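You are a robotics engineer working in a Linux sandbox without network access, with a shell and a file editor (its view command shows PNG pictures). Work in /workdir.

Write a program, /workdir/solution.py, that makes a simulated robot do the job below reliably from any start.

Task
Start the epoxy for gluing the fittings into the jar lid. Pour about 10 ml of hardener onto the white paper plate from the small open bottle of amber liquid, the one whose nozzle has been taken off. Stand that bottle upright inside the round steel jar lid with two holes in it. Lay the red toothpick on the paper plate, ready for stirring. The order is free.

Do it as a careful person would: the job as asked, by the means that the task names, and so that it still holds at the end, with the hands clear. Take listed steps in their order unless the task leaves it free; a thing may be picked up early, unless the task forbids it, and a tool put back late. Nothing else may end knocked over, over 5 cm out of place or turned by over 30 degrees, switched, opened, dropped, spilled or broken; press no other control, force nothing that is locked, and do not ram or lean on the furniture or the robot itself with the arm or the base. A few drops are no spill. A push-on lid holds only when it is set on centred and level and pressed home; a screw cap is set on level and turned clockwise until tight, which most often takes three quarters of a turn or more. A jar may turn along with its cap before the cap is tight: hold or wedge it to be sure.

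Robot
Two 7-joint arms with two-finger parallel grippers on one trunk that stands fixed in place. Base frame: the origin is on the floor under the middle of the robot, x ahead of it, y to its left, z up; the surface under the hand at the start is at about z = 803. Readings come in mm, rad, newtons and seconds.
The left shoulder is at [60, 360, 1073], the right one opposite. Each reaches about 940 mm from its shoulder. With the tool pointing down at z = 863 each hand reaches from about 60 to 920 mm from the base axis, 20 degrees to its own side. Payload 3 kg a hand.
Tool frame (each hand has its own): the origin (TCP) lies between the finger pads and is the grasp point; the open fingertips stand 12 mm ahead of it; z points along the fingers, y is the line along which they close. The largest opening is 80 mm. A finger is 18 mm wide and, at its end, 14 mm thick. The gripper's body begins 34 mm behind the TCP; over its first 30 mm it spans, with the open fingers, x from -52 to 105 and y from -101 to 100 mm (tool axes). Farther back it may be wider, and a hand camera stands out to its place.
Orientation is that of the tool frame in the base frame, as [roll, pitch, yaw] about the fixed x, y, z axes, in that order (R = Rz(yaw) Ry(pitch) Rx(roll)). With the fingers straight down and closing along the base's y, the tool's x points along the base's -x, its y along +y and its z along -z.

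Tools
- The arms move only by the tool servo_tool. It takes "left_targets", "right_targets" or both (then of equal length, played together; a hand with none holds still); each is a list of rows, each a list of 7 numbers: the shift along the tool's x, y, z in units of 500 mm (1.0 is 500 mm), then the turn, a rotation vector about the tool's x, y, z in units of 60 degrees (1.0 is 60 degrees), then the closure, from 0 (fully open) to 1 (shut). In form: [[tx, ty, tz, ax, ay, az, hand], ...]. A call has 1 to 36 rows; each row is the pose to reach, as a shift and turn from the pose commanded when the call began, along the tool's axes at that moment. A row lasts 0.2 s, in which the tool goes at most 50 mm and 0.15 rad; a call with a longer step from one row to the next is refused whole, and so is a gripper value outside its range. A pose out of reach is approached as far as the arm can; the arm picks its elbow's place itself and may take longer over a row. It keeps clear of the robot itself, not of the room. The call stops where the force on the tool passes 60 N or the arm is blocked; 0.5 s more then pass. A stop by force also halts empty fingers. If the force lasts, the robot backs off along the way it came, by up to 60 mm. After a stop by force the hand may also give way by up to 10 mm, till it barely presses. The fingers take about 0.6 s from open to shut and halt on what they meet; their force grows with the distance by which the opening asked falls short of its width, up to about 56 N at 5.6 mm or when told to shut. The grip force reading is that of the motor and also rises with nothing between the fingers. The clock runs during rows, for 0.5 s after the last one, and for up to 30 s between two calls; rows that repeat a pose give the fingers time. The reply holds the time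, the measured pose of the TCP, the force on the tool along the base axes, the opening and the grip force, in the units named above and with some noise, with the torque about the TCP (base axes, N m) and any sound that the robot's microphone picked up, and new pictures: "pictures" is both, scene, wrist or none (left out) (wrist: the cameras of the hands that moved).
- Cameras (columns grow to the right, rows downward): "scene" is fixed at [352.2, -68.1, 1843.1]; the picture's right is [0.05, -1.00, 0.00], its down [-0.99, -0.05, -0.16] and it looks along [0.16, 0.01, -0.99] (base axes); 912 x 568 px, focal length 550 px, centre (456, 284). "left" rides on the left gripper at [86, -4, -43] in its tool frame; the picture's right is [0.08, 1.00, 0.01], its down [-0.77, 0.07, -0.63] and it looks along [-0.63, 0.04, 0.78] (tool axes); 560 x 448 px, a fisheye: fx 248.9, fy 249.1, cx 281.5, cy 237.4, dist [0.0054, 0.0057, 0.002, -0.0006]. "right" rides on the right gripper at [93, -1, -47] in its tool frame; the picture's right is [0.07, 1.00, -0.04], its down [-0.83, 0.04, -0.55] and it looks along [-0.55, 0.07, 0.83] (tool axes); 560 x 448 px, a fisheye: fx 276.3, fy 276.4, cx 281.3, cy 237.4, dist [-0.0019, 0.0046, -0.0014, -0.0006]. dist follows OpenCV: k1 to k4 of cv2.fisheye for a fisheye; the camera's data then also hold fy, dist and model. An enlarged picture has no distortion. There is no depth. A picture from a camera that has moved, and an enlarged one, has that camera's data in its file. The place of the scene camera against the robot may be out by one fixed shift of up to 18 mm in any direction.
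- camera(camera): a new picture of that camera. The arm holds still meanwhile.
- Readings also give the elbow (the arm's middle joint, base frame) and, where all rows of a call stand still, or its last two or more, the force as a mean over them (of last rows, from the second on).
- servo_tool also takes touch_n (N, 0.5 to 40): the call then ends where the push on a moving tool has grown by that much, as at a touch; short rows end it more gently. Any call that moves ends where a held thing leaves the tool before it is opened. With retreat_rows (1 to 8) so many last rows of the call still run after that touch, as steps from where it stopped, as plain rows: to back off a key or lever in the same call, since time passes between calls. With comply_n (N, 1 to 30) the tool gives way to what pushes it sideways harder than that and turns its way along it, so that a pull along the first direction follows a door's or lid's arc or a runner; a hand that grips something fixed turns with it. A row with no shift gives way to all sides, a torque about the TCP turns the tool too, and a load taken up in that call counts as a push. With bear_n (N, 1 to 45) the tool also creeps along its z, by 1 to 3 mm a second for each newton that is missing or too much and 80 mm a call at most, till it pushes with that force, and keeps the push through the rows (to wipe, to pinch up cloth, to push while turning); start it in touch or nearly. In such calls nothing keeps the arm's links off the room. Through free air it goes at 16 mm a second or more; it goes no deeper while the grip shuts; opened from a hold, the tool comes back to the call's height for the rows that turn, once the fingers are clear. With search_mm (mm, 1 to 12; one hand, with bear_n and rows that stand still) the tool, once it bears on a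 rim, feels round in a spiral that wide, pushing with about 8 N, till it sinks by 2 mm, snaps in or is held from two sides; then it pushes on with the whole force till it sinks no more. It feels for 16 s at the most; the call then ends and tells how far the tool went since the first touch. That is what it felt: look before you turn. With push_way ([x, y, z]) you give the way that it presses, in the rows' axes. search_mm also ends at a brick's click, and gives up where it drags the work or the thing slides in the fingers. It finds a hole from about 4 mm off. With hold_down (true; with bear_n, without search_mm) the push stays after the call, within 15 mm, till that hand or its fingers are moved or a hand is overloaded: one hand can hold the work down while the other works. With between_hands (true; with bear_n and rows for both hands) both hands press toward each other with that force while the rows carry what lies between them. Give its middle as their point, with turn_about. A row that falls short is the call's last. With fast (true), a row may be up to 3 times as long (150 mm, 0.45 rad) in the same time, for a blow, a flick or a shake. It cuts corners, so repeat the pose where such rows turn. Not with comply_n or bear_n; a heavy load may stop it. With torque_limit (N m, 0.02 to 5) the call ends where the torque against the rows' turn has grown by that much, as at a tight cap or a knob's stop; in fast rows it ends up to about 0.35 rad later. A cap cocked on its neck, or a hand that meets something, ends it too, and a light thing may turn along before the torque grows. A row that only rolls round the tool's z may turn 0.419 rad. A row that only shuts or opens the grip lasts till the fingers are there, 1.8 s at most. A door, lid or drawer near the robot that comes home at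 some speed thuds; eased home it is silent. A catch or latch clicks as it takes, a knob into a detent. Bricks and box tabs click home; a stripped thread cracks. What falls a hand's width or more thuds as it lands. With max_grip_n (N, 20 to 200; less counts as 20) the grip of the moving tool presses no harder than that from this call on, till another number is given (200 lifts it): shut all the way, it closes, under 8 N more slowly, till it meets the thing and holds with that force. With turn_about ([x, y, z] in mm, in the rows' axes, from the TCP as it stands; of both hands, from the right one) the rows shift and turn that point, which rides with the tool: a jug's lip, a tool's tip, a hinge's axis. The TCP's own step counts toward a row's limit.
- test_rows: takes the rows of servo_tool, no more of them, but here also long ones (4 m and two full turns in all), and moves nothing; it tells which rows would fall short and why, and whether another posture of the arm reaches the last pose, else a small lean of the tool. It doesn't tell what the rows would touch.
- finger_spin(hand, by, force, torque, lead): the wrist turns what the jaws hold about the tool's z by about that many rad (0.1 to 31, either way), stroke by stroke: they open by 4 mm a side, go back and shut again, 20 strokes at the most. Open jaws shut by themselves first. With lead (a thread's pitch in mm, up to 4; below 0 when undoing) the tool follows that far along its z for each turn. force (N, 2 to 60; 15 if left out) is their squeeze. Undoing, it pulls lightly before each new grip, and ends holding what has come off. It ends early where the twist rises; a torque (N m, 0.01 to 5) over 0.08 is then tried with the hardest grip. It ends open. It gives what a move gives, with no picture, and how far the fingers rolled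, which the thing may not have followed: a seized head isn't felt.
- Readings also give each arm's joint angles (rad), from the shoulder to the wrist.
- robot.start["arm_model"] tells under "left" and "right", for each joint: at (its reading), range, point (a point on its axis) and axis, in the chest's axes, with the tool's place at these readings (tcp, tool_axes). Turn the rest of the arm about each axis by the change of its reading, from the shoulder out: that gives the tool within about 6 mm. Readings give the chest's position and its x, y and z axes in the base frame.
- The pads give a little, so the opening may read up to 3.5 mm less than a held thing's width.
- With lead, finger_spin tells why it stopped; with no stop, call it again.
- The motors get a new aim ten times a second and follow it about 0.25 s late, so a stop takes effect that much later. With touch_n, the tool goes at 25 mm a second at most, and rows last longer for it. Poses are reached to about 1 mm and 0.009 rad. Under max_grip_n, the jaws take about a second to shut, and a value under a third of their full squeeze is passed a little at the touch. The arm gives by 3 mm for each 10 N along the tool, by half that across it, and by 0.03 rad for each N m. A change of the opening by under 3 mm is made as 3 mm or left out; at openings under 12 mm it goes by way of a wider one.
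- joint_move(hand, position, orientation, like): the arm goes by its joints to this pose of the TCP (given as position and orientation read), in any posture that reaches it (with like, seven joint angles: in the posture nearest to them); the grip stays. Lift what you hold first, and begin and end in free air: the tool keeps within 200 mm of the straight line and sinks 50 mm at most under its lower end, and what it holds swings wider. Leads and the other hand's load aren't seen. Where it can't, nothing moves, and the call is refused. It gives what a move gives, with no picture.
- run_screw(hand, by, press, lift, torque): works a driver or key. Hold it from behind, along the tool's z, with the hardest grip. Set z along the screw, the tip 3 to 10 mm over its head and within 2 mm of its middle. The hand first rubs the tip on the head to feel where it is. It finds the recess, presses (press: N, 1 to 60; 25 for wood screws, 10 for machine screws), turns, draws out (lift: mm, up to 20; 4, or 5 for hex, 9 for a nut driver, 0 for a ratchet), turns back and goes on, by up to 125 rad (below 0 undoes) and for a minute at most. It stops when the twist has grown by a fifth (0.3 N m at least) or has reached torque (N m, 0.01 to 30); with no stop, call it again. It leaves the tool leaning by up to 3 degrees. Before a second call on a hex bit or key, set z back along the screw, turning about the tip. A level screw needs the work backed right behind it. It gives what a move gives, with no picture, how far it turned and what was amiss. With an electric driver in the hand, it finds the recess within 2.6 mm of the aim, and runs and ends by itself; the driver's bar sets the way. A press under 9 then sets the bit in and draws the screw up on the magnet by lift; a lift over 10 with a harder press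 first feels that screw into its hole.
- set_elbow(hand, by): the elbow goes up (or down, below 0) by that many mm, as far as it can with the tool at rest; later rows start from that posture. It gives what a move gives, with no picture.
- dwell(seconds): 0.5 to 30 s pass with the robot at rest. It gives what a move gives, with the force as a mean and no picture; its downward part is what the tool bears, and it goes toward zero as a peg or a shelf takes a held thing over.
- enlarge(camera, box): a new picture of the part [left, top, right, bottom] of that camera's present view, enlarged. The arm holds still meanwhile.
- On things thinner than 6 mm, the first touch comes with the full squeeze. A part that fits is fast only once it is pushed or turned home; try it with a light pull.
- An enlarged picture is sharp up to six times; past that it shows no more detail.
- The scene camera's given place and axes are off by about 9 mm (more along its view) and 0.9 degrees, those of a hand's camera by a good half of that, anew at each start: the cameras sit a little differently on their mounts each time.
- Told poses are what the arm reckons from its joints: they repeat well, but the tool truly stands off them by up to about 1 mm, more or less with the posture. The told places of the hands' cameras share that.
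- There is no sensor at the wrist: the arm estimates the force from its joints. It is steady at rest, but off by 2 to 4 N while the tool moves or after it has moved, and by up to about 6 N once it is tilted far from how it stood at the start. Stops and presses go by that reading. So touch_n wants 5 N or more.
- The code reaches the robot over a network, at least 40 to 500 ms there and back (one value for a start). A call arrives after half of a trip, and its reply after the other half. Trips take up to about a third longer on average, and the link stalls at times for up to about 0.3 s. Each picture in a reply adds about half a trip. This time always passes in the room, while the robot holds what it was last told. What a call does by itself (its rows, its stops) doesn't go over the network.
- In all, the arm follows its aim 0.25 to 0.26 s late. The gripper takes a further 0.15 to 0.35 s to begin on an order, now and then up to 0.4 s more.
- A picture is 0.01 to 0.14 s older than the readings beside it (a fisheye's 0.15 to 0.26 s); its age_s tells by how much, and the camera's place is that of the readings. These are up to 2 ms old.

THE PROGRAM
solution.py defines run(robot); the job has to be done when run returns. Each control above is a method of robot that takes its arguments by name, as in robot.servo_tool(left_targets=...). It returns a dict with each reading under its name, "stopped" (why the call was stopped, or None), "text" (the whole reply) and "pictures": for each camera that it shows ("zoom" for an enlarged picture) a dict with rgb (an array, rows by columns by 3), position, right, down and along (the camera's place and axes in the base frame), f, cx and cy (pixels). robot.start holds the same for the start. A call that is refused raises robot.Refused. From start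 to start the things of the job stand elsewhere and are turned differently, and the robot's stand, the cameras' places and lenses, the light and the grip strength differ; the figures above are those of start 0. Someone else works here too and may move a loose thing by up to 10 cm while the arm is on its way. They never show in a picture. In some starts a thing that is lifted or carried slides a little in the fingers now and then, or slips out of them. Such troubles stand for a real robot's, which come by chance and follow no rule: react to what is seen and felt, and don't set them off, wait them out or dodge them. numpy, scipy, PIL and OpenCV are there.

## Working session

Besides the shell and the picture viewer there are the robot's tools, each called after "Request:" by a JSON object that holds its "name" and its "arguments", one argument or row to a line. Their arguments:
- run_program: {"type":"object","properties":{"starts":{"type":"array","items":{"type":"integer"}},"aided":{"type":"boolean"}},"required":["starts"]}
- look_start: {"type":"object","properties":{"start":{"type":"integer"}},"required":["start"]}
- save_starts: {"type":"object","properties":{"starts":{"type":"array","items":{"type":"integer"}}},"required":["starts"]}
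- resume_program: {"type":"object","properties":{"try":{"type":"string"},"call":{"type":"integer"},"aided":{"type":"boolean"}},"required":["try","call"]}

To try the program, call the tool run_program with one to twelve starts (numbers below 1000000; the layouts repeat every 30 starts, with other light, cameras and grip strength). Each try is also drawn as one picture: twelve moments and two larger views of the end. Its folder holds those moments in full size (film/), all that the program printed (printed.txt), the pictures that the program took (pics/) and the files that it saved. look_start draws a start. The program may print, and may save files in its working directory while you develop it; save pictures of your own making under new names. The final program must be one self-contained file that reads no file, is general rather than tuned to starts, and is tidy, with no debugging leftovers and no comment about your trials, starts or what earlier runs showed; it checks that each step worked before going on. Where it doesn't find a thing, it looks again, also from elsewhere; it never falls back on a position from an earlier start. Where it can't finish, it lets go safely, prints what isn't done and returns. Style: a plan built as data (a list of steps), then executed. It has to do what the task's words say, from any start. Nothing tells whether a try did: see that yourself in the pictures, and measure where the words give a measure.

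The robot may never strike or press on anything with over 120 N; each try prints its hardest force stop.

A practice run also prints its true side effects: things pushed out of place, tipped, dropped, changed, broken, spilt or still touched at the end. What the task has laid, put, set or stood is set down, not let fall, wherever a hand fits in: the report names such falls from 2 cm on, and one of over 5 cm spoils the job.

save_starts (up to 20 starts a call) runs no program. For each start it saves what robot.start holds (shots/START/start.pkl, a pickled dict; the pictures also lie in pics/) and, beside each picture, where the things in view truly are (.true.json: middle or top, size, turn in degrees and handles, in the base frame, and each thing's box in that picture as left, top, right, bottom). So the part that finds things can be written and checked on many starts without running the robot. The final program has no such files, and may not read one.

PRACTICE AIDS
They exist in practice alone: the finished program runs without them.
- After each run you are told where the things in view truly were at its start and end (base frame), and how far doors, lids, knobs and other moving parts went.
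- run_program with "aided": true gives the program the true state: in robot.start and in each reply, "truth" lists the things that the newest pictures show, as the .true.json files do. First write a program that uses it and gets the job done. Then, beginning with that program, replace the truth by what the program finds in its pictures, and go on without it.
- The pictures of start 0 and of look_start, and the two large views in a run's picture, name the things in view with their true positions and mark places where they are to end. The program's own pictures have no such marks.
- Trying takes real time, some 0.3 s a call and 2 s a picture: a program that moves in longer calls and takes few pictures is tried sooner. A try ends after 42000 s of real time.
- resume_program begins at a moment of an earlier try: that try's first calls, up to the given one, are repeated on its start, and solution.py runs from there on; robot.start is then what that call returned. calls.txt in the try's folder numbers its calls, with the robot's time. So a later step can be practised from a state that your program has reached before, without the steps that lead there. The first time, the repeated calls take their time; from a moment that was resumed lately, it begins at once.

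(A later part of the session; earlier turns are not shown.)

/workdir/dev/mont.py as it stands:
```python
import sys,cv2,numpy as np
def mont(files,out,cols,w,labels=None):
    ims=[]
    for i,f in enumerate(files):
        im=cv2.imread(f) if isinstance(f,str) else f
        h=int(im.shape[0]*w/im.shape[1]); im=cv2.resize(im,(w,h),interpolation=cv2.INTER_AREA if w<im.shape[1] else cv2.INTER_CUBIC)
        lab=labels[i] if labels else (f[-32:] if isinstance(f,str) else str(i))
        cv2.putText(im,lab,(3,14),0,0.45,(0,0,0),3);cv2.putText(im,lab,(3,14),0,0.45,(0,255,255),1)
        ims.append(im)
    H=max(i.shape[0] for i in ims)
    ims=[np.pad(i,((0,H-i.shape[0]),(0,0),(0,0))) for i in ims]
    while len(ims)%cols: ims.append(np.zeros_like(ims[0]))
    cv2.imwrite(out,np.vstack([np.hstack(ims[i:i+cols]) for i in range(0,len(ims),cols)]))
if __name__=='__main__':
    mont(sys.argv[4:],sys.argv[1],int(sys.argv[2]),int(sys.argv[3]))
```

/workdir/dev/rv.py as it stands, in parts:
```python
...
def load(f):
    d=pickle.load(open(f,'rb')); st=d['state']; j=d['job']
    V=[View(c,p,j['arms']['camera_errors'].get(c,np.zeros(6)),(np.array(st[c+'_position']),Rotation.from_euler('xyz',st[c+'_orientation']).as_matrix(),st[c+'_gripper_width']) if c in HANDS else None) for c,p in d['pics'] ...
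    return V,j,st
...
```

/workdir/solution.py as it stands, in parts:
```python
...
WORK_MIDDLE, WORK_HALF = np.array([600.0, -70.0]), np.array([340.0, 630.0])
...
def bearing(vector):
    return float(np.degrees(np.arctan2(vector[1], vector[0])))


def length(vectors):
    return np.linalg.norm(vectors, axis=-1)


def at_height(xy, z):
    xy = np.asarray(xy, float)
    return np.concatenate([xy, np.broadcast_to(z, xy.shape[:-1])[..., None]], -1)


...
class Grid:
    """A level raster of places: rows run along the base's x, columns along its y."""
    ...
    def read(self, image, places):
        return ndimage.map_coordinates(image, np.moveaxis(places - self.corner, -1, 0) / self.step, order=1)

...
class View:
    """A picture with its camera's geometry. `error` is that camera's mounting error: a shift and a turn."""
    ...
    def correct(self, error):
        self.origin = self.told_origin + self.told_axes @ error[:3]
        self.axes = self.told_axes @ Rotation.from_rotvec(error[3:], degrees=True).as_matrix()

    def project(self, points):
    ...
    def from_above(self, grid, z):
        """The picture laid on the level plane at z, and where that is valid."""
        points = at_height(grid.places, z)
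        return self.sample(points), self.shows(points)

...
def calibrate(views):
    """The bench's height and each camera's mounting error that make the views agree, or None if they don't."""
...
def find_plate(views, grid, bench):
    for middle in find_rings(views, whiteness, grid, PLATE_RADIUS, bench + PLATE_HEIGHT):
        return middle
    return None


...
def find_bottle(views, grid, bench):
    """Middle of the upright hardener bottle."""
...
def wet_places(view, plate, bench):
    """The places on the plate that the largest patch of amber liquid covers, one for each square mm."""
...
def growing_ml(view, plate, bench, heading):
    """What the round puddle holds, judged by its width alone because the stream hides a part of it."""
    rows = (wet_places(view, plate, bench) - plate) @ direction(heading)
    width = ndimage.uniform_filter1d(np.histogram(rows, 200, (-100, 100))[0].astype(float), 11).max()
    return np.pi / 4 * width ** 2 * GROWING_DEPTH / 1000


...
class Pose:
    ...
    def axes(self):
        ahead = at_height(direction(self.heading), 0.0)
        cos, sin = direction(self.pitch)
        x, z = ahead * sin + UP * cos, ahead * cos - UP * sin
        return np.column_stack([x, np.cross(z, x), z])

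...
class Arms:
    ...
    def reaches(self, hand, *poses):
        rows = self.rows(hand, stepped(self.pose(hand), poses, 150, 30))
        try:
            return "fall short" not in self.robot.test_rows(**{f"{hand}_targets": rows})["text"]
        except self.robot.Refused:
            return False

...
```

View /tmp/ends.png

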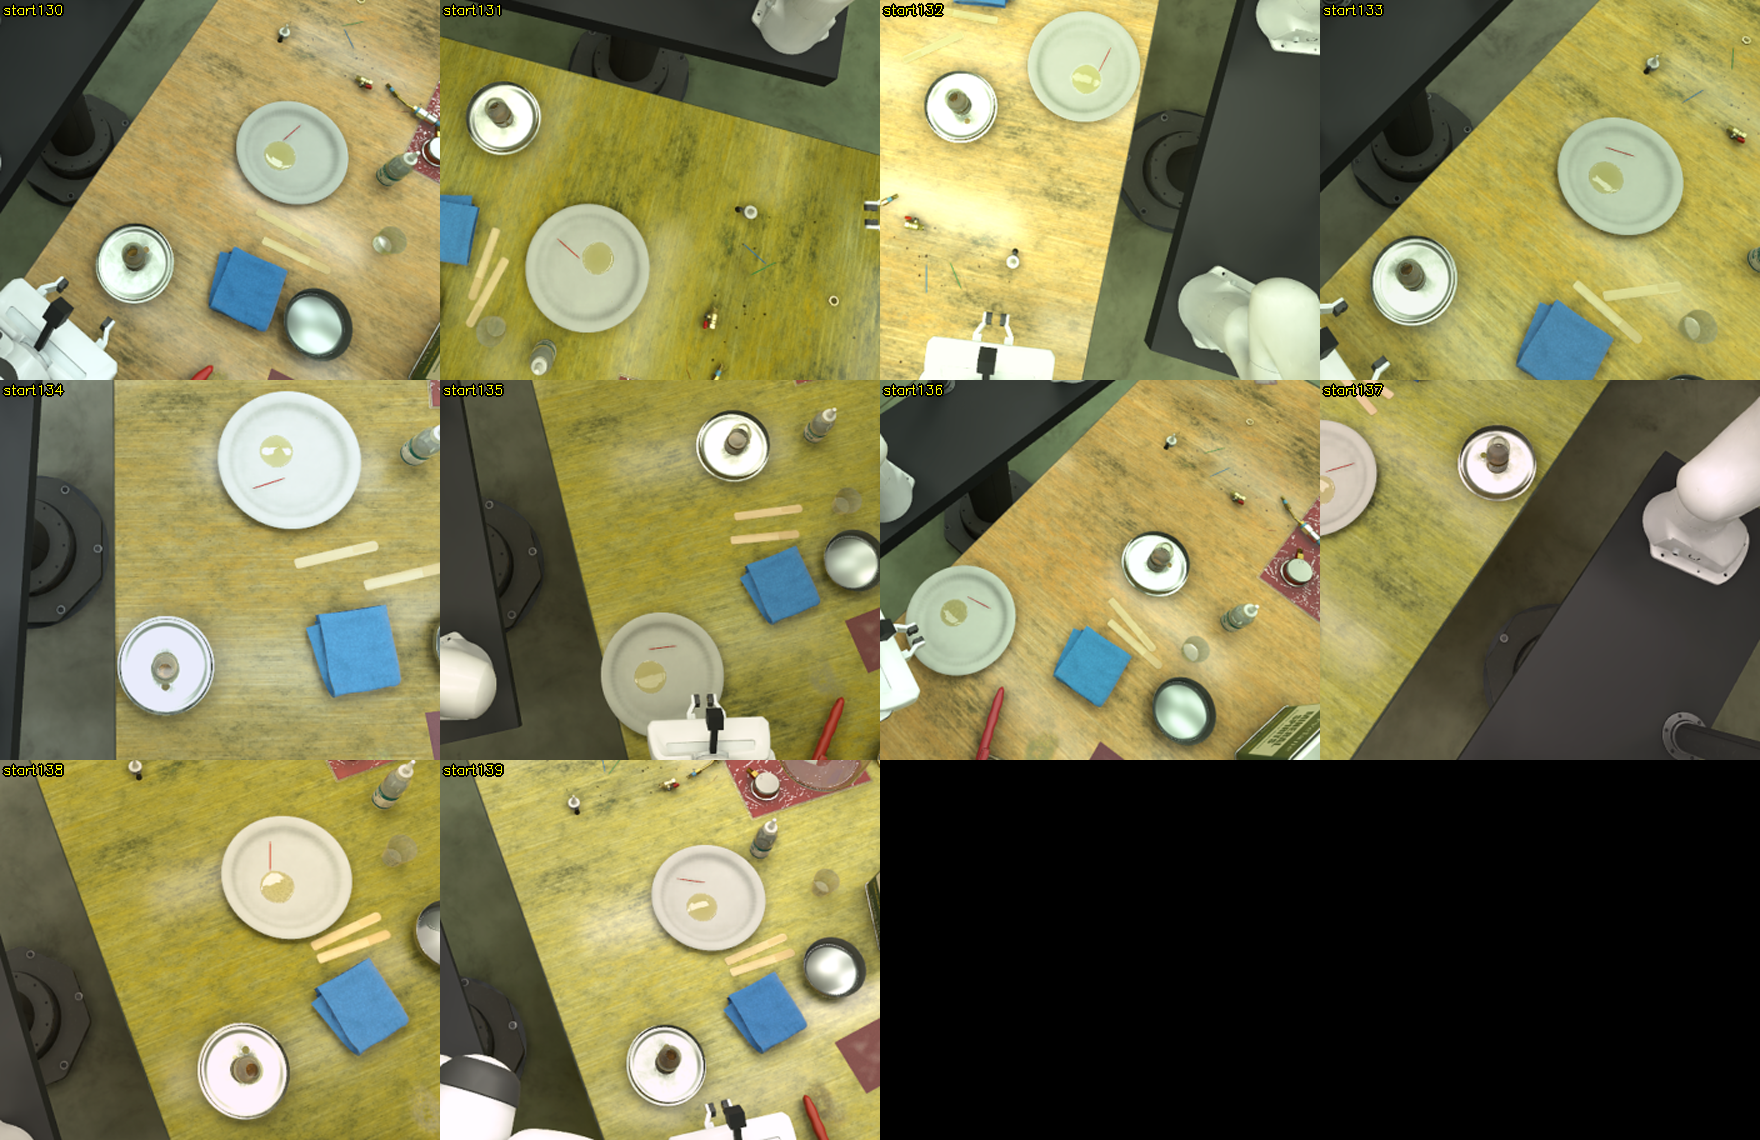

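View /tmp/m1.png

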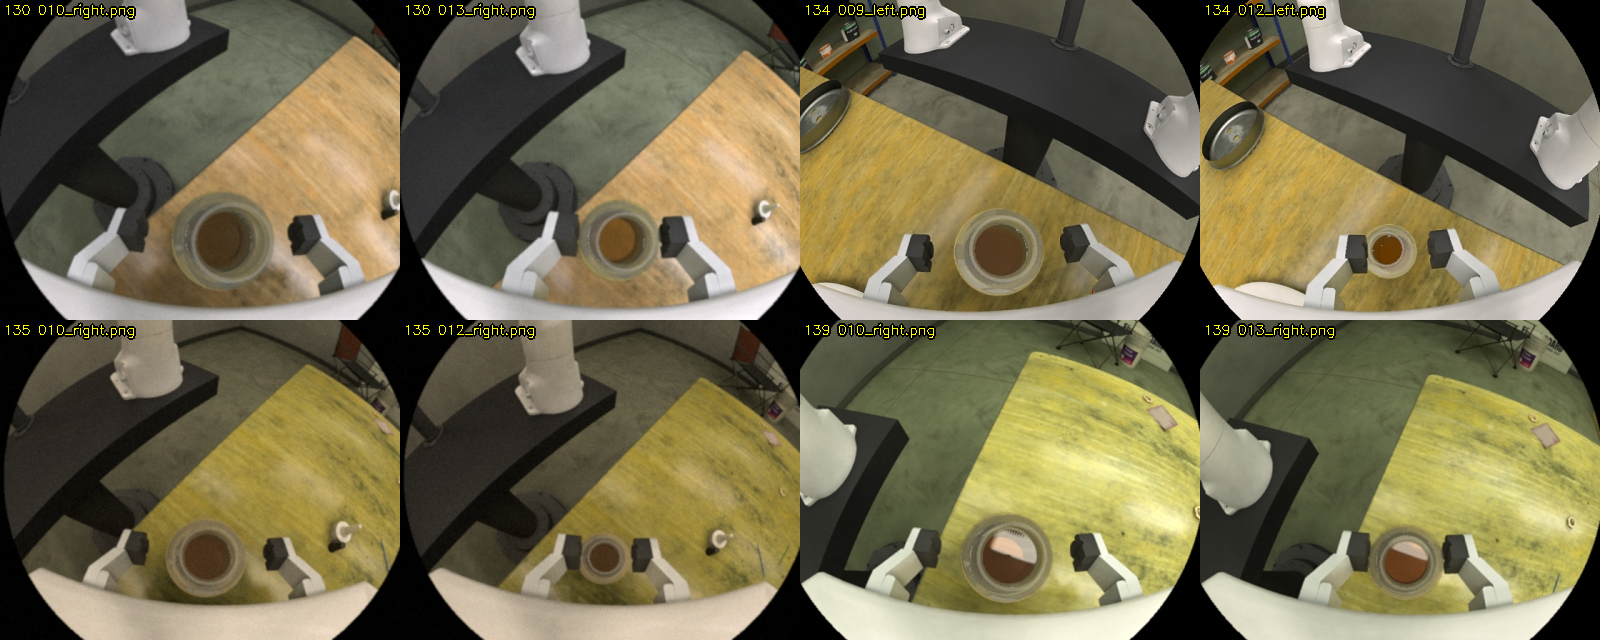

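Request:
{"name": "run_program", "arguments": {
  "starts": [140,141,142,143,144,145,146,147,148,149]
}}

```text
start 140: the program ran to its end; ended at 138 s after 64 calls; force stops 0; side effects: none; picture: runs/027_start140/film.png
truly, at the start (base frame, mm): epoxy hardener bottle middle [548.0, 139.0, 852.0], turned 49.0 degrees; paper plate middle [769.0, -53.0, 804.0], turned -102.0 degrees; steel jar lid middle [530.0, -254.0, 809.0], turned 164.0 degrees; red toothpick middle [617.0, 137.0, 795.0], turned -101.0 degrees; hardener tip cap middle [615.0, 276.0, 806.0], turned -94.0 degrees; hardener nozzle middle [617.0, 297.0, 815.0], turned -94.0 degrees; green toothpick middle [724.0, 358.0, 795.0], turned -65.0 degrees; blue toothpick middle [794.0, 342.0, 795.0], turned -135.0 degrees; brass ball valve middle [841.0, 250.0, 803.0], turned -95.0 degrees; red valve lever middle [852.0, 236.0, 807.0], turned to 24.0 degrees (shut 90.0, open 0.0)
truly, at the end (base frame, mm): 
truly, parts that move: red valve lever turns from 90 (shut) to 0 (open) degrees: 24 at the start, 24 to 24 on the way, 24 at the end
Done, with about 9.8 ml of hardener on the plate.

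start 141: the program ran to its end; ended at 138 s after 57 calls; force stops 0; side effects: none; picture: runs/027_start141/film.png
truly, at the start (base frame, mm): 
truly, at the end (base frame, mm): 
truly, parts that move: red valve lever turns from 90 (shut) to 0 (open) degrees: 24 at the start, 24 to 24 on the way, 24 at the end
Done, with about 8.5 ml of hardener on the plate.

start 142: the program ran to its end; ended at 129 s after 65 calls; force stops 0; side effects: none; picture: runs/027_start142/film.png
truly, at the start (base frame, mm): epoxy hardener bottle middle [485.0, 357.0, 858.0], turned -164.0 degrees; paper plate middle [581.0, 13.0, 810.0], turned 95.0 degrees; steel jar lid middle [477.0, -303.0, 815.0], turned -168.0 degrees; red toothpick middle [610.0, 180.0, 801.0], turned 38.0 degrees; blue shop towel middle [728.0, -300.0, 811.0], its own corners [[662.0, -245.0, 803.0], [659.0, -256.0, 808.0], [645.0, -268.0, 809.0], [663.0, -245.0, 818.0]], 29% lying open; wooden mixing stick middle [731.0, -198.0, 800.0], turned 0.0 degrees; wooden mixing stick middle [737.0, -132.0, 800.0], turned 9.0 degrees; blue toothpick middle [569.0, 318.0, 801.0], turned -35.0 degrees; brass ball valve middle [711.0, 282.0, 808.0], turned -86.0 degrees; red valve lever middle [724.0, 269.0, 812.0], turned to 24.0 degrees (shut 90.0, open 0.0); green toothpick middle [570.0, 376.0, 801.0], turned -38.0 degrees; hardener nozzle middle [483.0, 296.0, 821.0], turned -86.0 degrees; hardener tip cap middle [484.0, 273.0, 811.0], turned -86.0 degrees; steel solvent dish middle [880.0, -296.0, 816.0], turned -57.0 degrees; resin tip cap middle [854.0, 59.0, 939.0], turned -82.0 degrees; small mixing cup middle [878.0, -74.0, 826.0], turned -41.0 degrees
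truly, at the end (base frame, mm): 
truly, parts that move: red valve lever turns from 90 (shut) to 0 (open) degrees: 24 at the start, 24 to 24 on the way, 24 at the end
Done, with about 9.6 ml of hardener on the plate.

start 143: the program ran to its end; ended at 141 s after 61 calls; force stops 0; side effects: none; picture: runs/027_start143/film.png
truly, at the start (base frame, mm): 
truly, at the end (base frame, mm): 
truly, parts that move: red valve lever turns from 90 (shut) to 0 (open) degrees: 24 at the start, 24 to 24 on the way, 24 at the end
Done, with about 10.0 ml of hardener on the plate.

start 144: the program ran to its end; ended at 171 s after 79 calls; force stops 0; side effects: none; picture: runs/027_start144/film.png
truly, at the start (base frame, mm): 
truly, at the end (base frame, mm): 
truly, parts that move: red valve lever turns from 90 (shut) to 0 (open) degrees: 24 at the start, 24 to 24 on the way, 24 at the end
take_bottle failed: the bottle has slid too far in the fingers
lay_on_plate failed: the toothpick left the fingers
Done, with about 9.6 ml of hardener on the plate.

start 145: the program ran to its end; ended at 176 s after 73 calls; force stops 0; side effects: none; picture: runs/027_start145/film.png
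truly, at the start (base frame, mm): epoxy hardener bottle middle [473.0, -22.0, 848.0], turned 50.0 degrees; paper plate middle [738.0, -81.0, 800.0], turned -86.0 degrees; steel jar lid middle [534.0, -327.0, 805.0], turned 80.0 degrees; red toothpick middle [624.0, 141.0, 791.0], turned 76.0 degrees; hardener tip cap middle [577.0, 218.0, 801.0], turned -92.0 degrees; hardener nozzle middle [578.0, 239.0, 811.0], turned -92.0 degrees; blue shop towel middle [761.0, -379.0, 802.0], its own corners [[701.0, -317.0, 793.0], [697.0, -328.0, 798.0], [681.0, -338.0, 800.0], [702.0, -317.0, 808.0]], 29% lying open; wooden mixing stick middle [777.0, -281.0, 791.0], turned -6.0 degrees; wooden mixing stick middle [824.0, -250.0, 791.0], turned 4.0 degrees; green toothpick middle [694.0, 343.0, 791.0], turned -93.0 degrees; blue toothpick middle [750.0, 297.0, 791.0], turned -32.0 degrees
truly, at the end (base frame, mm): 
truly, parts that move: red valve lever turns from 90 (shut) to 0 (open) degrees: 24 at the start, 24 to 24 on the way, 24 at the end
take_bottle failed: the bottle left the fingers
Done, with about 9.8 ml of hardener on the plate.

start 146: the program ran to its end; ended at 137 s after 57 calls; force stops 0; side effects: none; picture: runs/027_start146/film.png
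truly, at the start (base frame, mm): 
truly, at the end (base frame, mm): 
truly, parts that move: red valve lever turns from 90 (shut) to 0 (open) degrees: 24 at the start, 24 to 24 on the way, 24 at the end
Done, with about 9.5 ml of hardener on the plate.

start 147: the program ran to its end; ended at 141 s after 56 calls; force stops 0; side effects: none; picture: runs/027_start147/film.png
truly, at the start (base frame, mm): epoxy hardener bottle middle [389.0, 442.0, 855.0], turned -14.0 degrees; paper plate middle [503.0, -112.0, 807.0], turned -74.0 degrees; steel jar lid middle [743.0, 120.0, 812.0], turned -161.0 degrees; red toothpick middle [676.0, 303.0, 798.0], turned -24.0 degrees; hardener nozzle middle [509.0, 392.0, 818.0], turned -85.0 degrees; hardener tip cap middle [511.0, 371.0, 809.0], turned -85.0 degrees; blue shop towel middle [772.0, -197.0, 809.0], its own corners [[704.0, -143.0, 800.0], [702.0, -155.0, 806.0], [687.0, -167.0, 807.0], [705.0, -143.0, 815.0]], 29% lying open; wooden mixing stick middle [806.0, -89.0, 798.0], turned 3.0 degrees; wooden mixing stick middle [830.0, -62.0, 798.0], turned -6.0 degrees; blue toothpick middle [605.0, 504.0, 798.0], turned -36.0 degrees
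truly, at the end (base frame, mm): epoxy hardener bottle middle [742.0, 118.0, 857.0], turned 21.0 degrees; paper plate middle [503.0, -112.0, 807.0], turned -74.0 degrees; steel jar lid middle [743.0, 120.0, 812.0], turned -161.0 degrees; red toothpick middle [462.0, -144.0, 799.0], turned -70.0 degrees; hardener nozzle middle [509.0, 392.0, 818.0], turned -85.0 degrees; hardener tip cap middle [511.0, 371.0, 809.0], turned -85.0 degrees; green toothpick middle [659.0, 531.0, 798.0], turned -119.0 degrees; brass ball valve middle [738.0, 385.0, 806.0], turned -85.0 degrees; red valve lever middle [751.0, 373.0, 810.0], turned to 24.0 degrees (shut 90.0, open 0.0); hand brush middle [775.0, -578.0, 815.0], turned -45.0 degrees; air hose coupler middle [833.0, 381.0, 808.0], turned -140.0 degrees; sandpaper scrap middle [551.0, 776.0, 798.0], its own corners [[509.0, 769.0, 798.0], [547.0, 735.0, 802.0], [592.0, 783.0, 800.0], [554.0, 818.0, 800.0]], 100% lying open
truly, parts that move: red valve lever turns from 90 (shut) to 0 (open) degrees: 24 at the start, 24 to 24 on the way, 24 at the end
Done, with about 10.3 ml of hardener on the plate.

start 148: the program ran to its end; ended at 160 s after 52 calls; force stops 0; side effects: none; picture: runs/027_start148/film.png
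truly, at the start (base frame, mm): epoxy hardener bottle middle [459.0, 241.0, 854.0], turned 123.0 degrees; paper plate middle [757.0, -21.0, 806.0], turned -78.0 degrees; steel jar lid middle [480.0, -283.0, 811.0], turned -83.0 degrees; red toothpick middle [654.0, 249.0, 797.0], turned -139.0 degrees; hardener tip cap middle [586.0, 296.0, 807.0], turned -92.0 degrees; hardener nozzle middle [587.0, 317.0, 817.0], turned -92.0 degrees; blue toothpick middle [716.0, 332.0, 797.0], turned -152.0 degrees; green toothpick middle [755.0, 377.0, 797.0], turned -129.0 degrees; brass ball valve middle [813.0, 280.0, 804.0], turned -92.0 degrees; blue shop towel middle [771.0, -301.0, 807.0], its own corners [[712.0, -240.0, 799.0], [707.0, -251.0, 804.0], [692.0, -260.0, 805.0], [712.0, -240.0, 814.0]], 29% lying open; red valve lever middle [824.0, 266.0, 808.0], turned to 24.0 degrees (shut 90.0, open 0.0)
truly, at the end (base frame, mm): 
truly, parts that move: red valve lever turns from 90 (shut) to 0 (open) degrees: 24 at the start, 24 to 24 on the way, 24 at the end
Done, with about 10.3 ml of hardener on the plate.

start 149: the program ran to its end; ended at 145 s after 51 calls; force stops 0; side effects: none; picture: runs/027_start149/film.png
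truly, at the start (base frame, mm): 
truly, at the end (base frame, mm): 
truly, parts that move: red valve lever turns from 90 (shut) to 0 (open) degrees: 24 at the start, 24 to 24 on the way, 24 at the end
Done, with about 9.2 ml of hardener on the plate.
```

```bash
cd /workdir; cat > dev/ends2.py <<'E'
# independent end check: recalibrate on the last survey, rectify plate and lid, measure the puddle
import sys,glob,json,cv2,os
sys.path.insert(0,'dev'); sys.path.insert(0,'.')
from mont import mont
from solution import *
def view(f):
    p=json.load(open(f[:-3]+'json')); p['rgb']=cv2.imread(f)[:,:,::-1]; return View(f[:-4].split('_')[-1],p)
ims=[];lab=[]
for d in sorted(glob.glob('runs/%s_*'%sys.argv[1])):
    V=[view(f) for f in sorted(glob.glob(d+'/pics/*.png'))[-7:]]
    z,_=calibrate(V); G=Grid(WORK_MIDDLE,WORK_HALF,3.0); p=find_plate(V,G,z); b=find_bottle(V,G,z)
    a=[len(wet_places(v,p,z)) for v in V[-1:]]
    v=V[-1]; g=Grid(p,135,1.0)
    rgb,_=v.from_above(g,z+2); pl=rgb[::-1,::-1,::-1].astype(np.uint8)
    w=min(V[4:6],key=lambda v:abs(length(v.origin[:2]-b)-330)); u=w.project(at_height(b,z+40)).astype(int); r=int(130*w.focal[0]/length(w.origin-at_height(b,z+40)))
    c=cv2.getRectSubPix(w.rgb[:,:,::-1].astype(np.uint8),(2*r,2*r),(float(u[0]),float(u[1])))
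    ims.append(np.hstack([pl,cv2.resize(c,pl.shape[:2],interpolation=cv2.INTER_CUBIC)])); lab.append(d[9:])
    print(d[9:],'scene puddle %.1f ml'%(a[0]*3.55/1000),open(d+'/printed.txt').read().split('about')[-1].split()[0])
mont(ims,'/tmp/ends.png',3,542,lab)
E
python3 dev/ends2.py 026;  python3 dev/ends2.py 027
```

```text
start130 scene puddle 10.0 ml 10.7
start131 scene puddle 10.7 ml 9.5
start132 scene puddle 10.8 ml 9.2
start133 scene puddle 13.3 ml 10.9
start134 scene puddle 8.8 ml 9.5
start135 scene puddle 11.8 ml 9.4
start136 scene puddle 10.8 ml 9.2
start137 scene puddle 11.4 ml 9.4
start138 scene puddle 8.3 ml 9.7
start139 scene puddle 10.0 ml 9.8
start140 scene puddle 12.2 ml 9.8
start141 scene puddle 9.4 ml 8.5
start142 scene puddle 10.8 ml 9.6
start143 scene puddle 12.7 ml 10.0
start144 scene puddle 10.6 ml 9.6
start145 scene puddle 11.0 ml 9.8
start146 scene puddle 10.6 ml 9.5
start147 scene puddle 11.4 ml 10.3
start148 scene puddle 11.7 ml 10.3
start149 scene puddle 10.9 ml 9.2
```

View /tmp/ends.png

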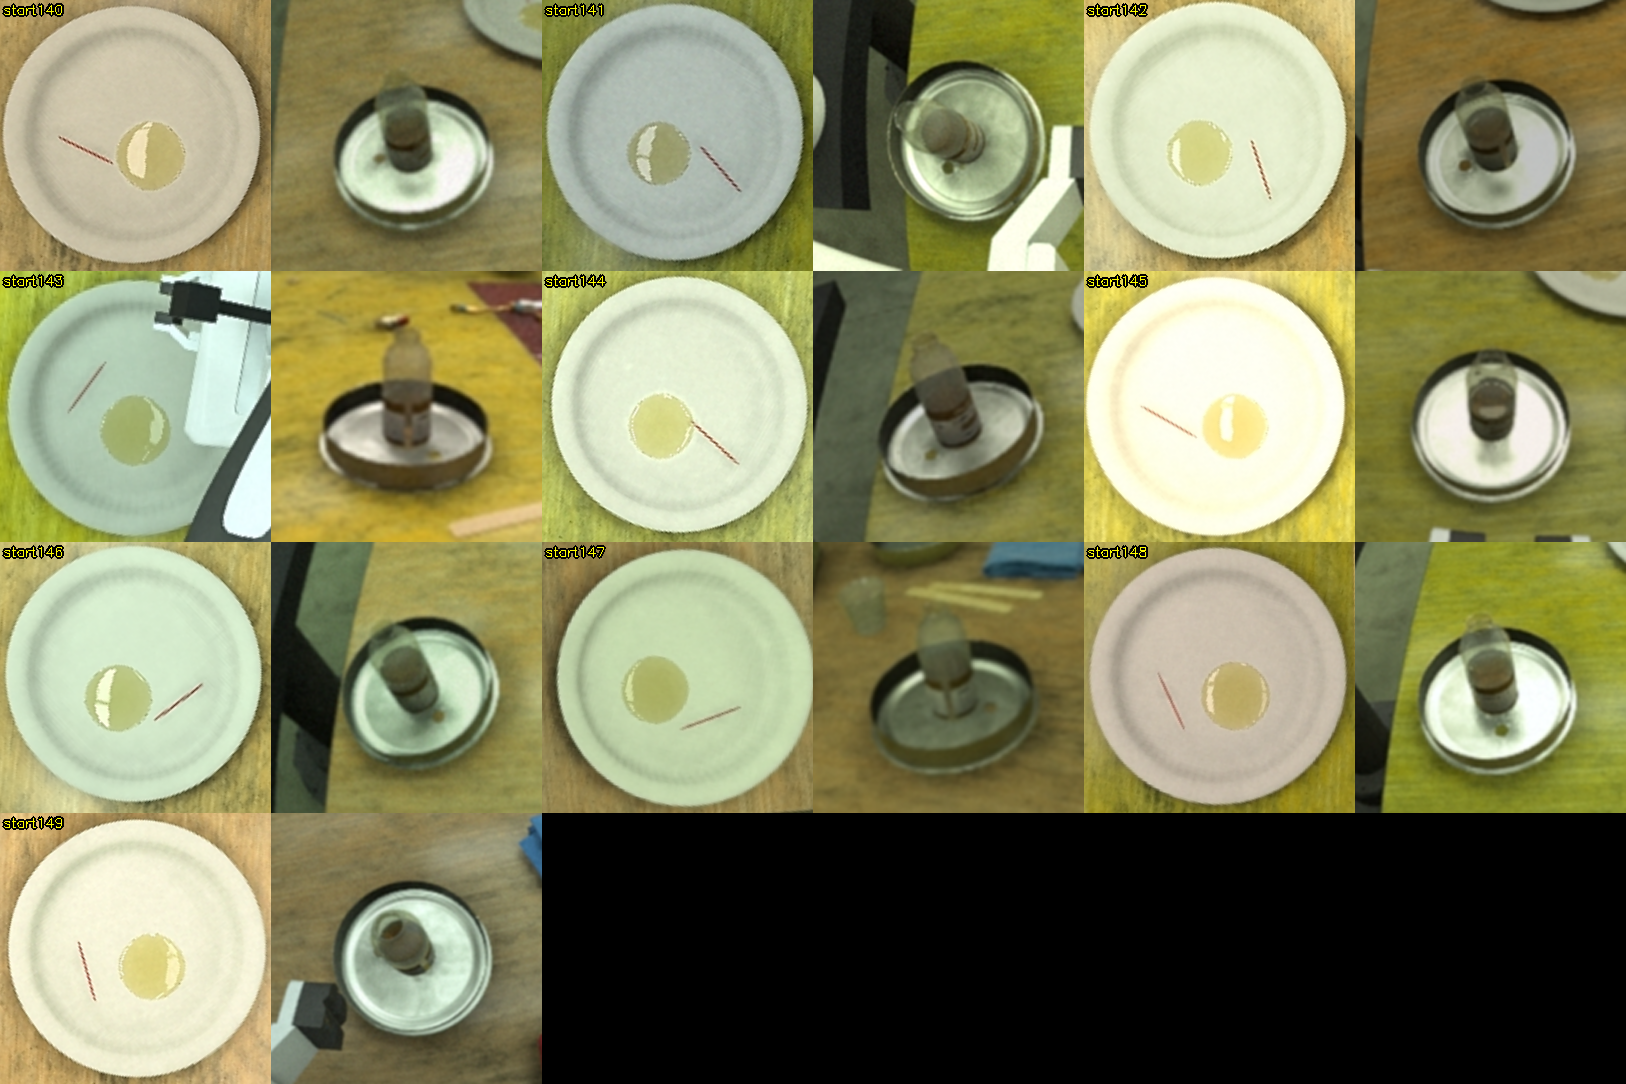

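```bash
cd /workdir && cat > dev/ends3.py <<'E'
import sys,glob,json,cv2,os
sys.path.insert(0,'dev'); sys.path.insert(0,'.')
from mont import mont
from solution import *
def view(f,img=None):
    p=json.load(open(f[:-3]+'json')); im=cv2.imread(f)
    if img: im=cv2.resize(cv2.imread(img),im.shape[1::-1],interpolation=cv2.INTER_CUBIC)
    p['rgb']=im[:,:,::-1]; return View(f[:-4].split('_')[-1],p)
def disc(v,p,z):
    w=wet_places(v,p,z)
    if len(w)<50: return 0
    return 2*cv2.minEnclosingCircle(w.astype(np.float32))[1]
ims=[];lab=[]
for d in sorted(glob.glob('runs/%s_*'%sys.argv[1])):
    fs=sorted(glob.glob(d+'/pics/*.png'))[3:10]; V=[view(f) for f in fs]
    z,E=calibrate(V); p=find_plate(V,Grid(WORK_MIDDLE,WORK_HALF,3.0),z)
    v=view(fs[-1],sorted(glob.glob(d+'/film/*.png'))[-1]); v.correct(E['scene'])
    W=[view(f) for f in sorted(glob.glob(d+'/pics/*.png'))[-7:-3]]
    for w in W: w.correct(E[w.camera])
    t=open(d+'/printed.txt').read()
    print(d[9:],'film dia %.1f'%disc(v,p,z),'wrist survey dia',*(['%.0f'%disc(w,p,z) for w in W] if 'about' in t else []),'| said',t.split('about')[-1].split()[0] if 'about' in t else '%.1f'%(float(t.split()[-1][:-1])*3.55e-3))
    ims.append(v.from_above(Grid(p,135,1.0),z+2)[0][::-1,::-1,::-1].astype(np.uint8).copy()); lab.append(d[9:])
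mont(ims,'/tmp/m1.png',6,271,lab)
E
python3 dev/ends3.py '02[5-7]'
```

```text
start100 film dia 63.2 wrist survey dia | said 9.5
start102 film dia 66.0 wrist survey dia | said 9.6
start103 film dia 65.0 wrist survey dia | said 9.9
start130 film dia 71.0 wrist survey dia 70 69 72 70 | said 10.7
start131 film dia 65.2 wrist survey dia 64 64 65 64 | said 9.5
start132 film dia 66.2 wrist survey dia 64 64 65 64 | said 9.2
start133 film dia 70.4 wrist survey dia 70 69 70 70 | said 10.9
start134 film dia 59.3 wrist survey dia 59 56 59 57 | said 9.5
start135 film dia 65.8 wrist survey dia 0 65 64 65 | said 9.4
start136 film dia 63.4 wrist survey dia 0 63 63 64 | said 9.2
start137 film dia 65.9 wrist survey dia 65 65 66 65 | said 9.4
start138 film dia 67.2 wrist survey dia 66 67 65 66 | said 9.7
start139 film dia 67.5 wrist survey dia 66 66 67 67 | said 9.8
start140 film dia 67.6 wrist survey dia 67 66 67 67 | said 9.8
start141 film dia 61.8 wrist survey dia 60 61 61 62 | said 8.5
start142 film dia 64.5 wrist survey dia 64 63 64 64 | said 9.6
start143 film dia 69.2 wrist survey dia 0 69 0 68 | said 10.0
start144 film dia 66.2 wrist survey dia 66 64 66 66 | said 9.6
start145 film dia 64.8 wrist survey dia 63 63 64 63 | said 9.8
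start146 film dia 65.3 wrist survey dia 64 64 65 64 | said 9.5
start147 film dia 65.8 wrist survey dia 64 65 65 65 | said 10.3
start148 film dia 67.3 wrist survey dia 66 66 67 66 | said 10.3
start149 film dia 64.8 wrist survey dia 65 63 65 65 | said 9.2
```

```bash
cd /workdir && cat > dev/ends4.py <<'E'
import sys,glob,json,cv2,os
sys.path.insert(0,'dev'); sys.path.insert(0,'.')
from mont import mont
from solution import *
def view(f):
    p=json.load(open(f[:-3]+'json')); p['rgb']=cv2.imread(f)[:,:,::-1]; return View(f[:-4].split('_')[-1],p)
ims=[];lab=[]
for d in sys.argv[1:]:
    al=sorted(glob.glob('runs/'+d+'/pics/*.png')); V=[view(f) for f in al[3:10]]
    z,E=calibrate(V); p=find_plate(V,Grid(WORK_MIDDLE,WORK_HALF,3.0),z)
    W=[view(f) for f in al]
    for w in W: w.correct(E[w.camera])
    low=[i for i,w in enumerate(W) if w.origin[2]<z+150 and length(w.origin[:2]-p)<130]
    k=max(i for i in low if i-1 in low and i-2 in low)
    sel=[k-2,k-1,k,k+1,len(W)-8,len(W)-5]
    o=[]
    for i in range(low[0],len(W)):
        w=wet_places(W[i],p,z); o.append('%s:%d'%(os.path.basename(al[i])[:3],np.sqrt(len(w)*4/np.pi)))
    print(d,*o)
    for i in sel:
        im=W[i].from_above(Grid(p,110,.8),z+2)[0][::-1,::-1,::-1].astype(np.uint8).copy()
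        ims.append(im); lab.append(d[9:]+' '+os.path.basename(al[i])[:-4]+' h%.0f'%(W[i].origin[2]-z))
mont(ims,'/tmp/m1.png',6,276,lab)
E
python3 dev/ends4.py 026_start130 026_start134 026_start132 027_start147
```

```text
026_start130 038:0 041:0 042:0 043:0 044:0 046:0 047:0 048:0 049:0 050:0 052:0 053:0 054:13 055:12 056:18 058:25 059:30 060:33 061:38 062:41 064:44 065:48 066:51 069:62 071:67 081:70 086:69 087:70 094:69 094:65 095:70 095:66 096:69 096:66 098:59
026_start134 037:0 038:0 039:0 040:0 041:0 042:0 044:0 045:0 046:0 047:0 048:0 049:0 051:4 052:12 053:18 054:23 055:29 056:34 058:39 059:42 061:52 064:57 066:58 069:0 079:58 085:58 086:59 093:56 093:55 094:58 094:53 095:57 095:53 097:58
026_start132 016:0 018:0 020:0 021:0 022:0 023:0 024:0 025:0 026:0 028:0 029:0 030:0 031:11 032:10 033:21 034:19 036:25 037:28 038:32 039:35 040:39 041:42 042:46 044:48 045:50 047:56 050:62 060:62 066:62 067:63 074:63 074:62 076:63 076:62 077:63 077:62 078:62
027_start147 016:0 019:0 020:0 021:0 022:0 024:0 025:0 026:0 027:12 028:9 030:16 031:22 032:28 033:32 034:37 036:41 037:44 038:47 039:49 040:51 043:60 046:63 057:0 063:0 064:64 071:63 071:60 073:62 073:62 074:62 074:63 075:63
```

View /tmp/m1.png

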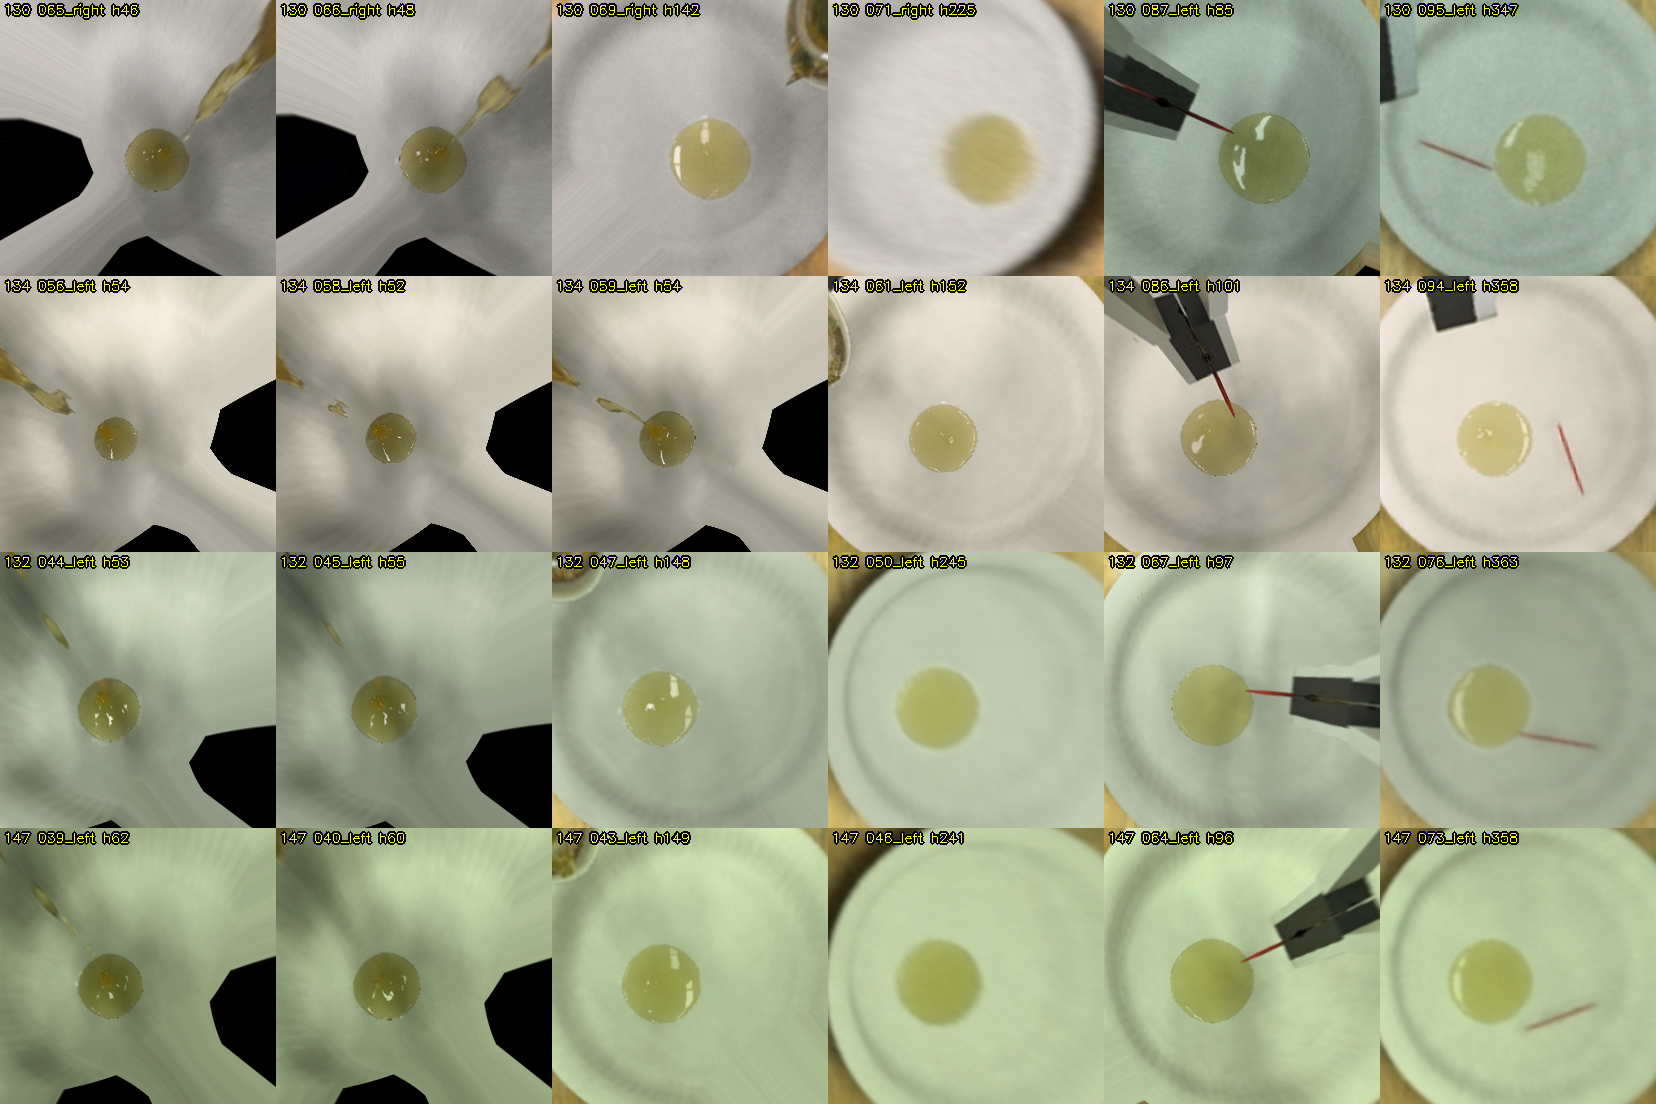

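```bash
cd /workdir && cat > dev/replay.py <<'E'
import sys,glob,json,cv2,os,pickle
sys.path.insert(0,'dev'); sys.path.insert(0,'.')
from solution import *
def view(f):
    p=json.load(open(f[:-3]+'json')); p['rgb']=cv2.imread(f)[:,:,::-1]; return View(f[:-4].split('_')[-1],p)
R={}
for d in sorted(glob.glob('runs/%s_*'%sys.argv[1])):
    al=sorted(glob.glob(d+'/pics/*.png')); V=[view(f) for f in al[3:10]]
    z,E=calibrate(V); p=find_plate(V,Grid(WORK_MIDDLE,WORK_HALF,3.0),z)
    W=[view(f) for f in al]
    for w in W: w.correct(E[w.camera])
    low=[i for i,w in enumerate(W) if w.origin[2]<z+115 and length(w.origin[:2]-p)<150]
    k=max(i for i in low if i-1 in low and i-2 in low and i-3 in low); low=[i for i in low if i<=k]
    hd=bearing(W[k].axes[:,0])+90
    ml=[growing_ml(W[i],p,z,hd) for i in low]
    T=np.array([float(l.split()[1]) for l in open(d+'/calls.txt')]); N=[l.split()[3] for l in open(d+'/calls.txt')]
    j=N.index('test_rows')
    while N[j]=='test_rows': j+=1
    t=T[j+2:j+2+len(low)]; rest=T[j+2+len(low)]-t[-1]
    said=len(wet_places(W[k+1],p,z))*3.55e-3
    ds=[2*cv2.minEnclosingCircle(w.astype(np.float32))[1] for w in (wet_places(v,p,z) for v in W[-7:-3]) if len(w)>50]
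    fin=10*(np.median(ds)/63.7)**2
    R[d]=dict(t=t,ml=ml,rest=rest,said=said,fin=fin,h=[W[i].origin[2]-z for i in low])
    print(d[14:],W[k].camera[0],'h%.0f per %.2f rest %.1f'%(W[k].origin[2]-z,np.diff(t[-4:]).mean(),rest),' '.join('%.1f'%m for m in ml[-9:]),'| said %.1f final %.1f'%(said,fin))
pickle.dump(R,open('dev/replay.pkl','wb'))
E
python3 dev/replay.py '02[67]'
```

```text
130 r h48 per 1.17 rest 2.7 0.9 1.9 2.8 3.5 4.5 5.3 6.0 7.0 7.9 | said 10.7 final 12.1
131 l h58 per 1.00 rest 2.2 2.1 2.8 3.6 4.6 5.4 6.1 7.1 7.6 8.1 | said 9.5 final 10.2
132 l h55 per 0.83 rest 1.9 1.7 2.4 3.0 3.8 4.7 5.4 6.5 7.1 8.0 | said 9.0 final 10.2
133 r h49 per 1.30 rest 3.1 0.1 0.3 1.1 2.2 3.1 4.2 5.0 6.2 7.3 | said 10.9 final 12.1
134 l h54 per 0.97 rest 2.4 0.0 0.0 0.3 0.9 1.6 2.6 3.6 4.6 5.8 | said 7.7 final 8.2
135 r h53 per 0.87 rest 2.1 0.4 0.4 0.8 2.7 3.5 4.6 5.6 6.6 7.6 | said 9.4 final 10.3
136 r h70 per 0.87 rest 1.8 2.4 1.9 1.9 3.0 3.7 4.8 5.6 6.7 7.7 | said 9.2 final 9.9
137 l h54 per 0.90 rest 2.1 1.3 2.0 3.1 3.9 4.9 5.9 6.8 7.4 8.2 | said 9.4 final 10.4
138 r h65 per 0.83 rest 1.9 1.9 2.7 3.6 4.5 5.4 6.0 6.8 7.5 8.1 | said 9.7 final 10.7
139 r h64 per 0.83 rest 1.7 3.0 3.9 4.5 5.2 5.8 6.5 6.8 7.8 8.5 | said 9.8 final 10.9
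140 r h43 per 0.83 rest 2.4 1.6 2.4 3.0 3.8 4.7 5.5 6.0 7.1 7.7 | said 9.8 final 11.1
141 l h62 per 0.90 rest 2.3 0.4 0.9 1.6 2.4 3.3 4.3 5.5 6.3 7.0 | said 8.5 final 9.1
142 l h52 per 0.83 rest 2.1 2.7 3.3 4.0 4.6 5.4 6.0 6.9 7.4 8.2 | said 9.6 final 10.0
143 r h50 per 0.93 rest 1.7 0.8 2.4 3.1 3.8 5.0 5.6 6.9 7.5 8.9 | said 9.9 final 11.6
144 l h48 per 1.00 rest 1.9 2.7 3.4 4.4 4.9 6.0 6.6 7.3 7.9 9.1 | said 9.7 final 10.7
145 r h52 per 1.00 rest 2.5 1.6 2.4 3.4 4.1 4.8 5.8 6.5 7.4 8.1 | said 9.8 final 9.8
146 l h54 per 0.90 rest 2.0 2.1 2.6 3.5 4.1 5.3 6.1 7.0 7.5 8.3 | said 9.5 final 10.1
147 l h60 per 1.00 rest 2.0 1.4 2.4 3.3 4.2 5.1 6.0 6.8 7.6 8.2 | said 10.2 final 10.4
148 r h42 per 1.50 rest 3.9 0.0 0.0 0.0 0.3 0.5 0.9 2.8 4.2 5.8 | said 10.3 final 10.8
149 r h55 per 1.30 rest 2.6 0.0 0.0 0.1 0.3 1.1 2.3 3.9 5.0 6.9 | said 9.2 final 10.3
```

```bash
cd /workdir && python3 - <<'E'
import pickle,numpy as np
R=pickle.load(open('dev/replay.pkl','rb'))
X=[];y=[]
for d,r in R.items():
    t=np.array(r['t']);m=np.array(r['ml']); f,now=np.polyfit(t[-4:]-t[-1],m[-4:],1); per=np.diff(t[-4:]).mean()
    dur=t[-1]-t[np.argmax(m>0.2)]
    X.append([1,now,f,f*r['rest'],r['rest'],50/np.mean(r['h'][-4:]),per,dur]); y.append([r['fin'],r['said']])
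X=np.array(X);y=np.array(y); N='1 now f f*rest rest 50/h per dur'.split()
print(y.mean(0),y.std(0),np.corrcoef(y.T)[0,1],(y[:,0]/y[:,1]).mean(),(y[:,0]/y[:,1]).std())
for cols in ([0,5],[0,2],[0,6],[0,1,4],[0,1,3],[0,1,2,3],[0,1,4,5],[0,1,3,5],[0,1,2,4,5],[0,1,4,7]):
    for k in (0,1):
        c,*_=np.linalg.lstsq(X[:,cols],y[:,k],rcond=None); e=y[:,k]-X[:,cols]@c
        print(k,{N[i]:round(float(v),2) for i,v in zip(cols,c)},'sd %.2f'%np.sqrt((e**2).sum()/(len(e)-len(cols))))
E
```

```text
[10.45310494  9.58429   ] [0.88869493 0.6945279 ] 0.8888135593968763 1.090392702032686 0.04160185203510096
0 {'1': 7.84, '50/h': 2.79} sd 0.87
1 {'1': 7.89, '50/h': 1.82} sd 0.69
0 {'1': 11.6, 'f': -1.26} sd 0.92
1 {'1': 11.38, 'f': -1.97} sd 0.66
0 {'1': 8.85, 'per': 1.62} sd 0.88
1 {'1': 7.98, 'per': 1.63} sd 0.66
0 {'1': -1.44, 'now': 1.07, 'rest': 1.58} sd 0.65
1 {'1': -1.31, 'now': 0.95, 'rest': 1.55} sd 0.37
0 {'1': -4.32, 'now': 1.46, 'f*rest': 1.68} sd 0.68
1 {'1': -1.19, 'now': 1.06, 'f*rest': 1.22} sd 0.56
0 {'1': -3.1, 'now': 1.46, 'f': -1.94, 'f*rest': 1.95} sd 0.65
1 {'1': 0.72, 'now': 1.06, 'f': -3.04, 'f*rest': 1.65} sd 0.41
0 {'1': -1.44, 'now': 1.03, 'rest': 1.43, '50/h': 0.74} sd 0.67
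1 {'1': -1.3, 'now': 1.01, 'rest': 1.73, '50/h': -0.94} sd 0.37
0 {'1': -3.93, 'now': 1.37, 'f*rest': 1.51, '50/h': 0.73} sd 0.69
1 {'1': -1.11, 'now': 1.05, 'f*rest': 1.19, '50/h': 0.15} sd 0.58
0 {'1': -8.27, 'now': 1.55, 'f': 2.65, 'rest': 2.15, '50/h': -0.58} sd 0.61
1 {'1': -4.25, 'now': 1.24, 'f': 1.15, 'rest': 2.04, '50/h': -1.51} sd 0.36
0 {'1': -5.46, 'now': 1.78, 'rest': 2.17, 'dur': -0.31} sd 0.61
1 {'1': -2.97, 'now': 1.25, 'rest': 1.79, 'dur': -0.13} sd 0.37
```

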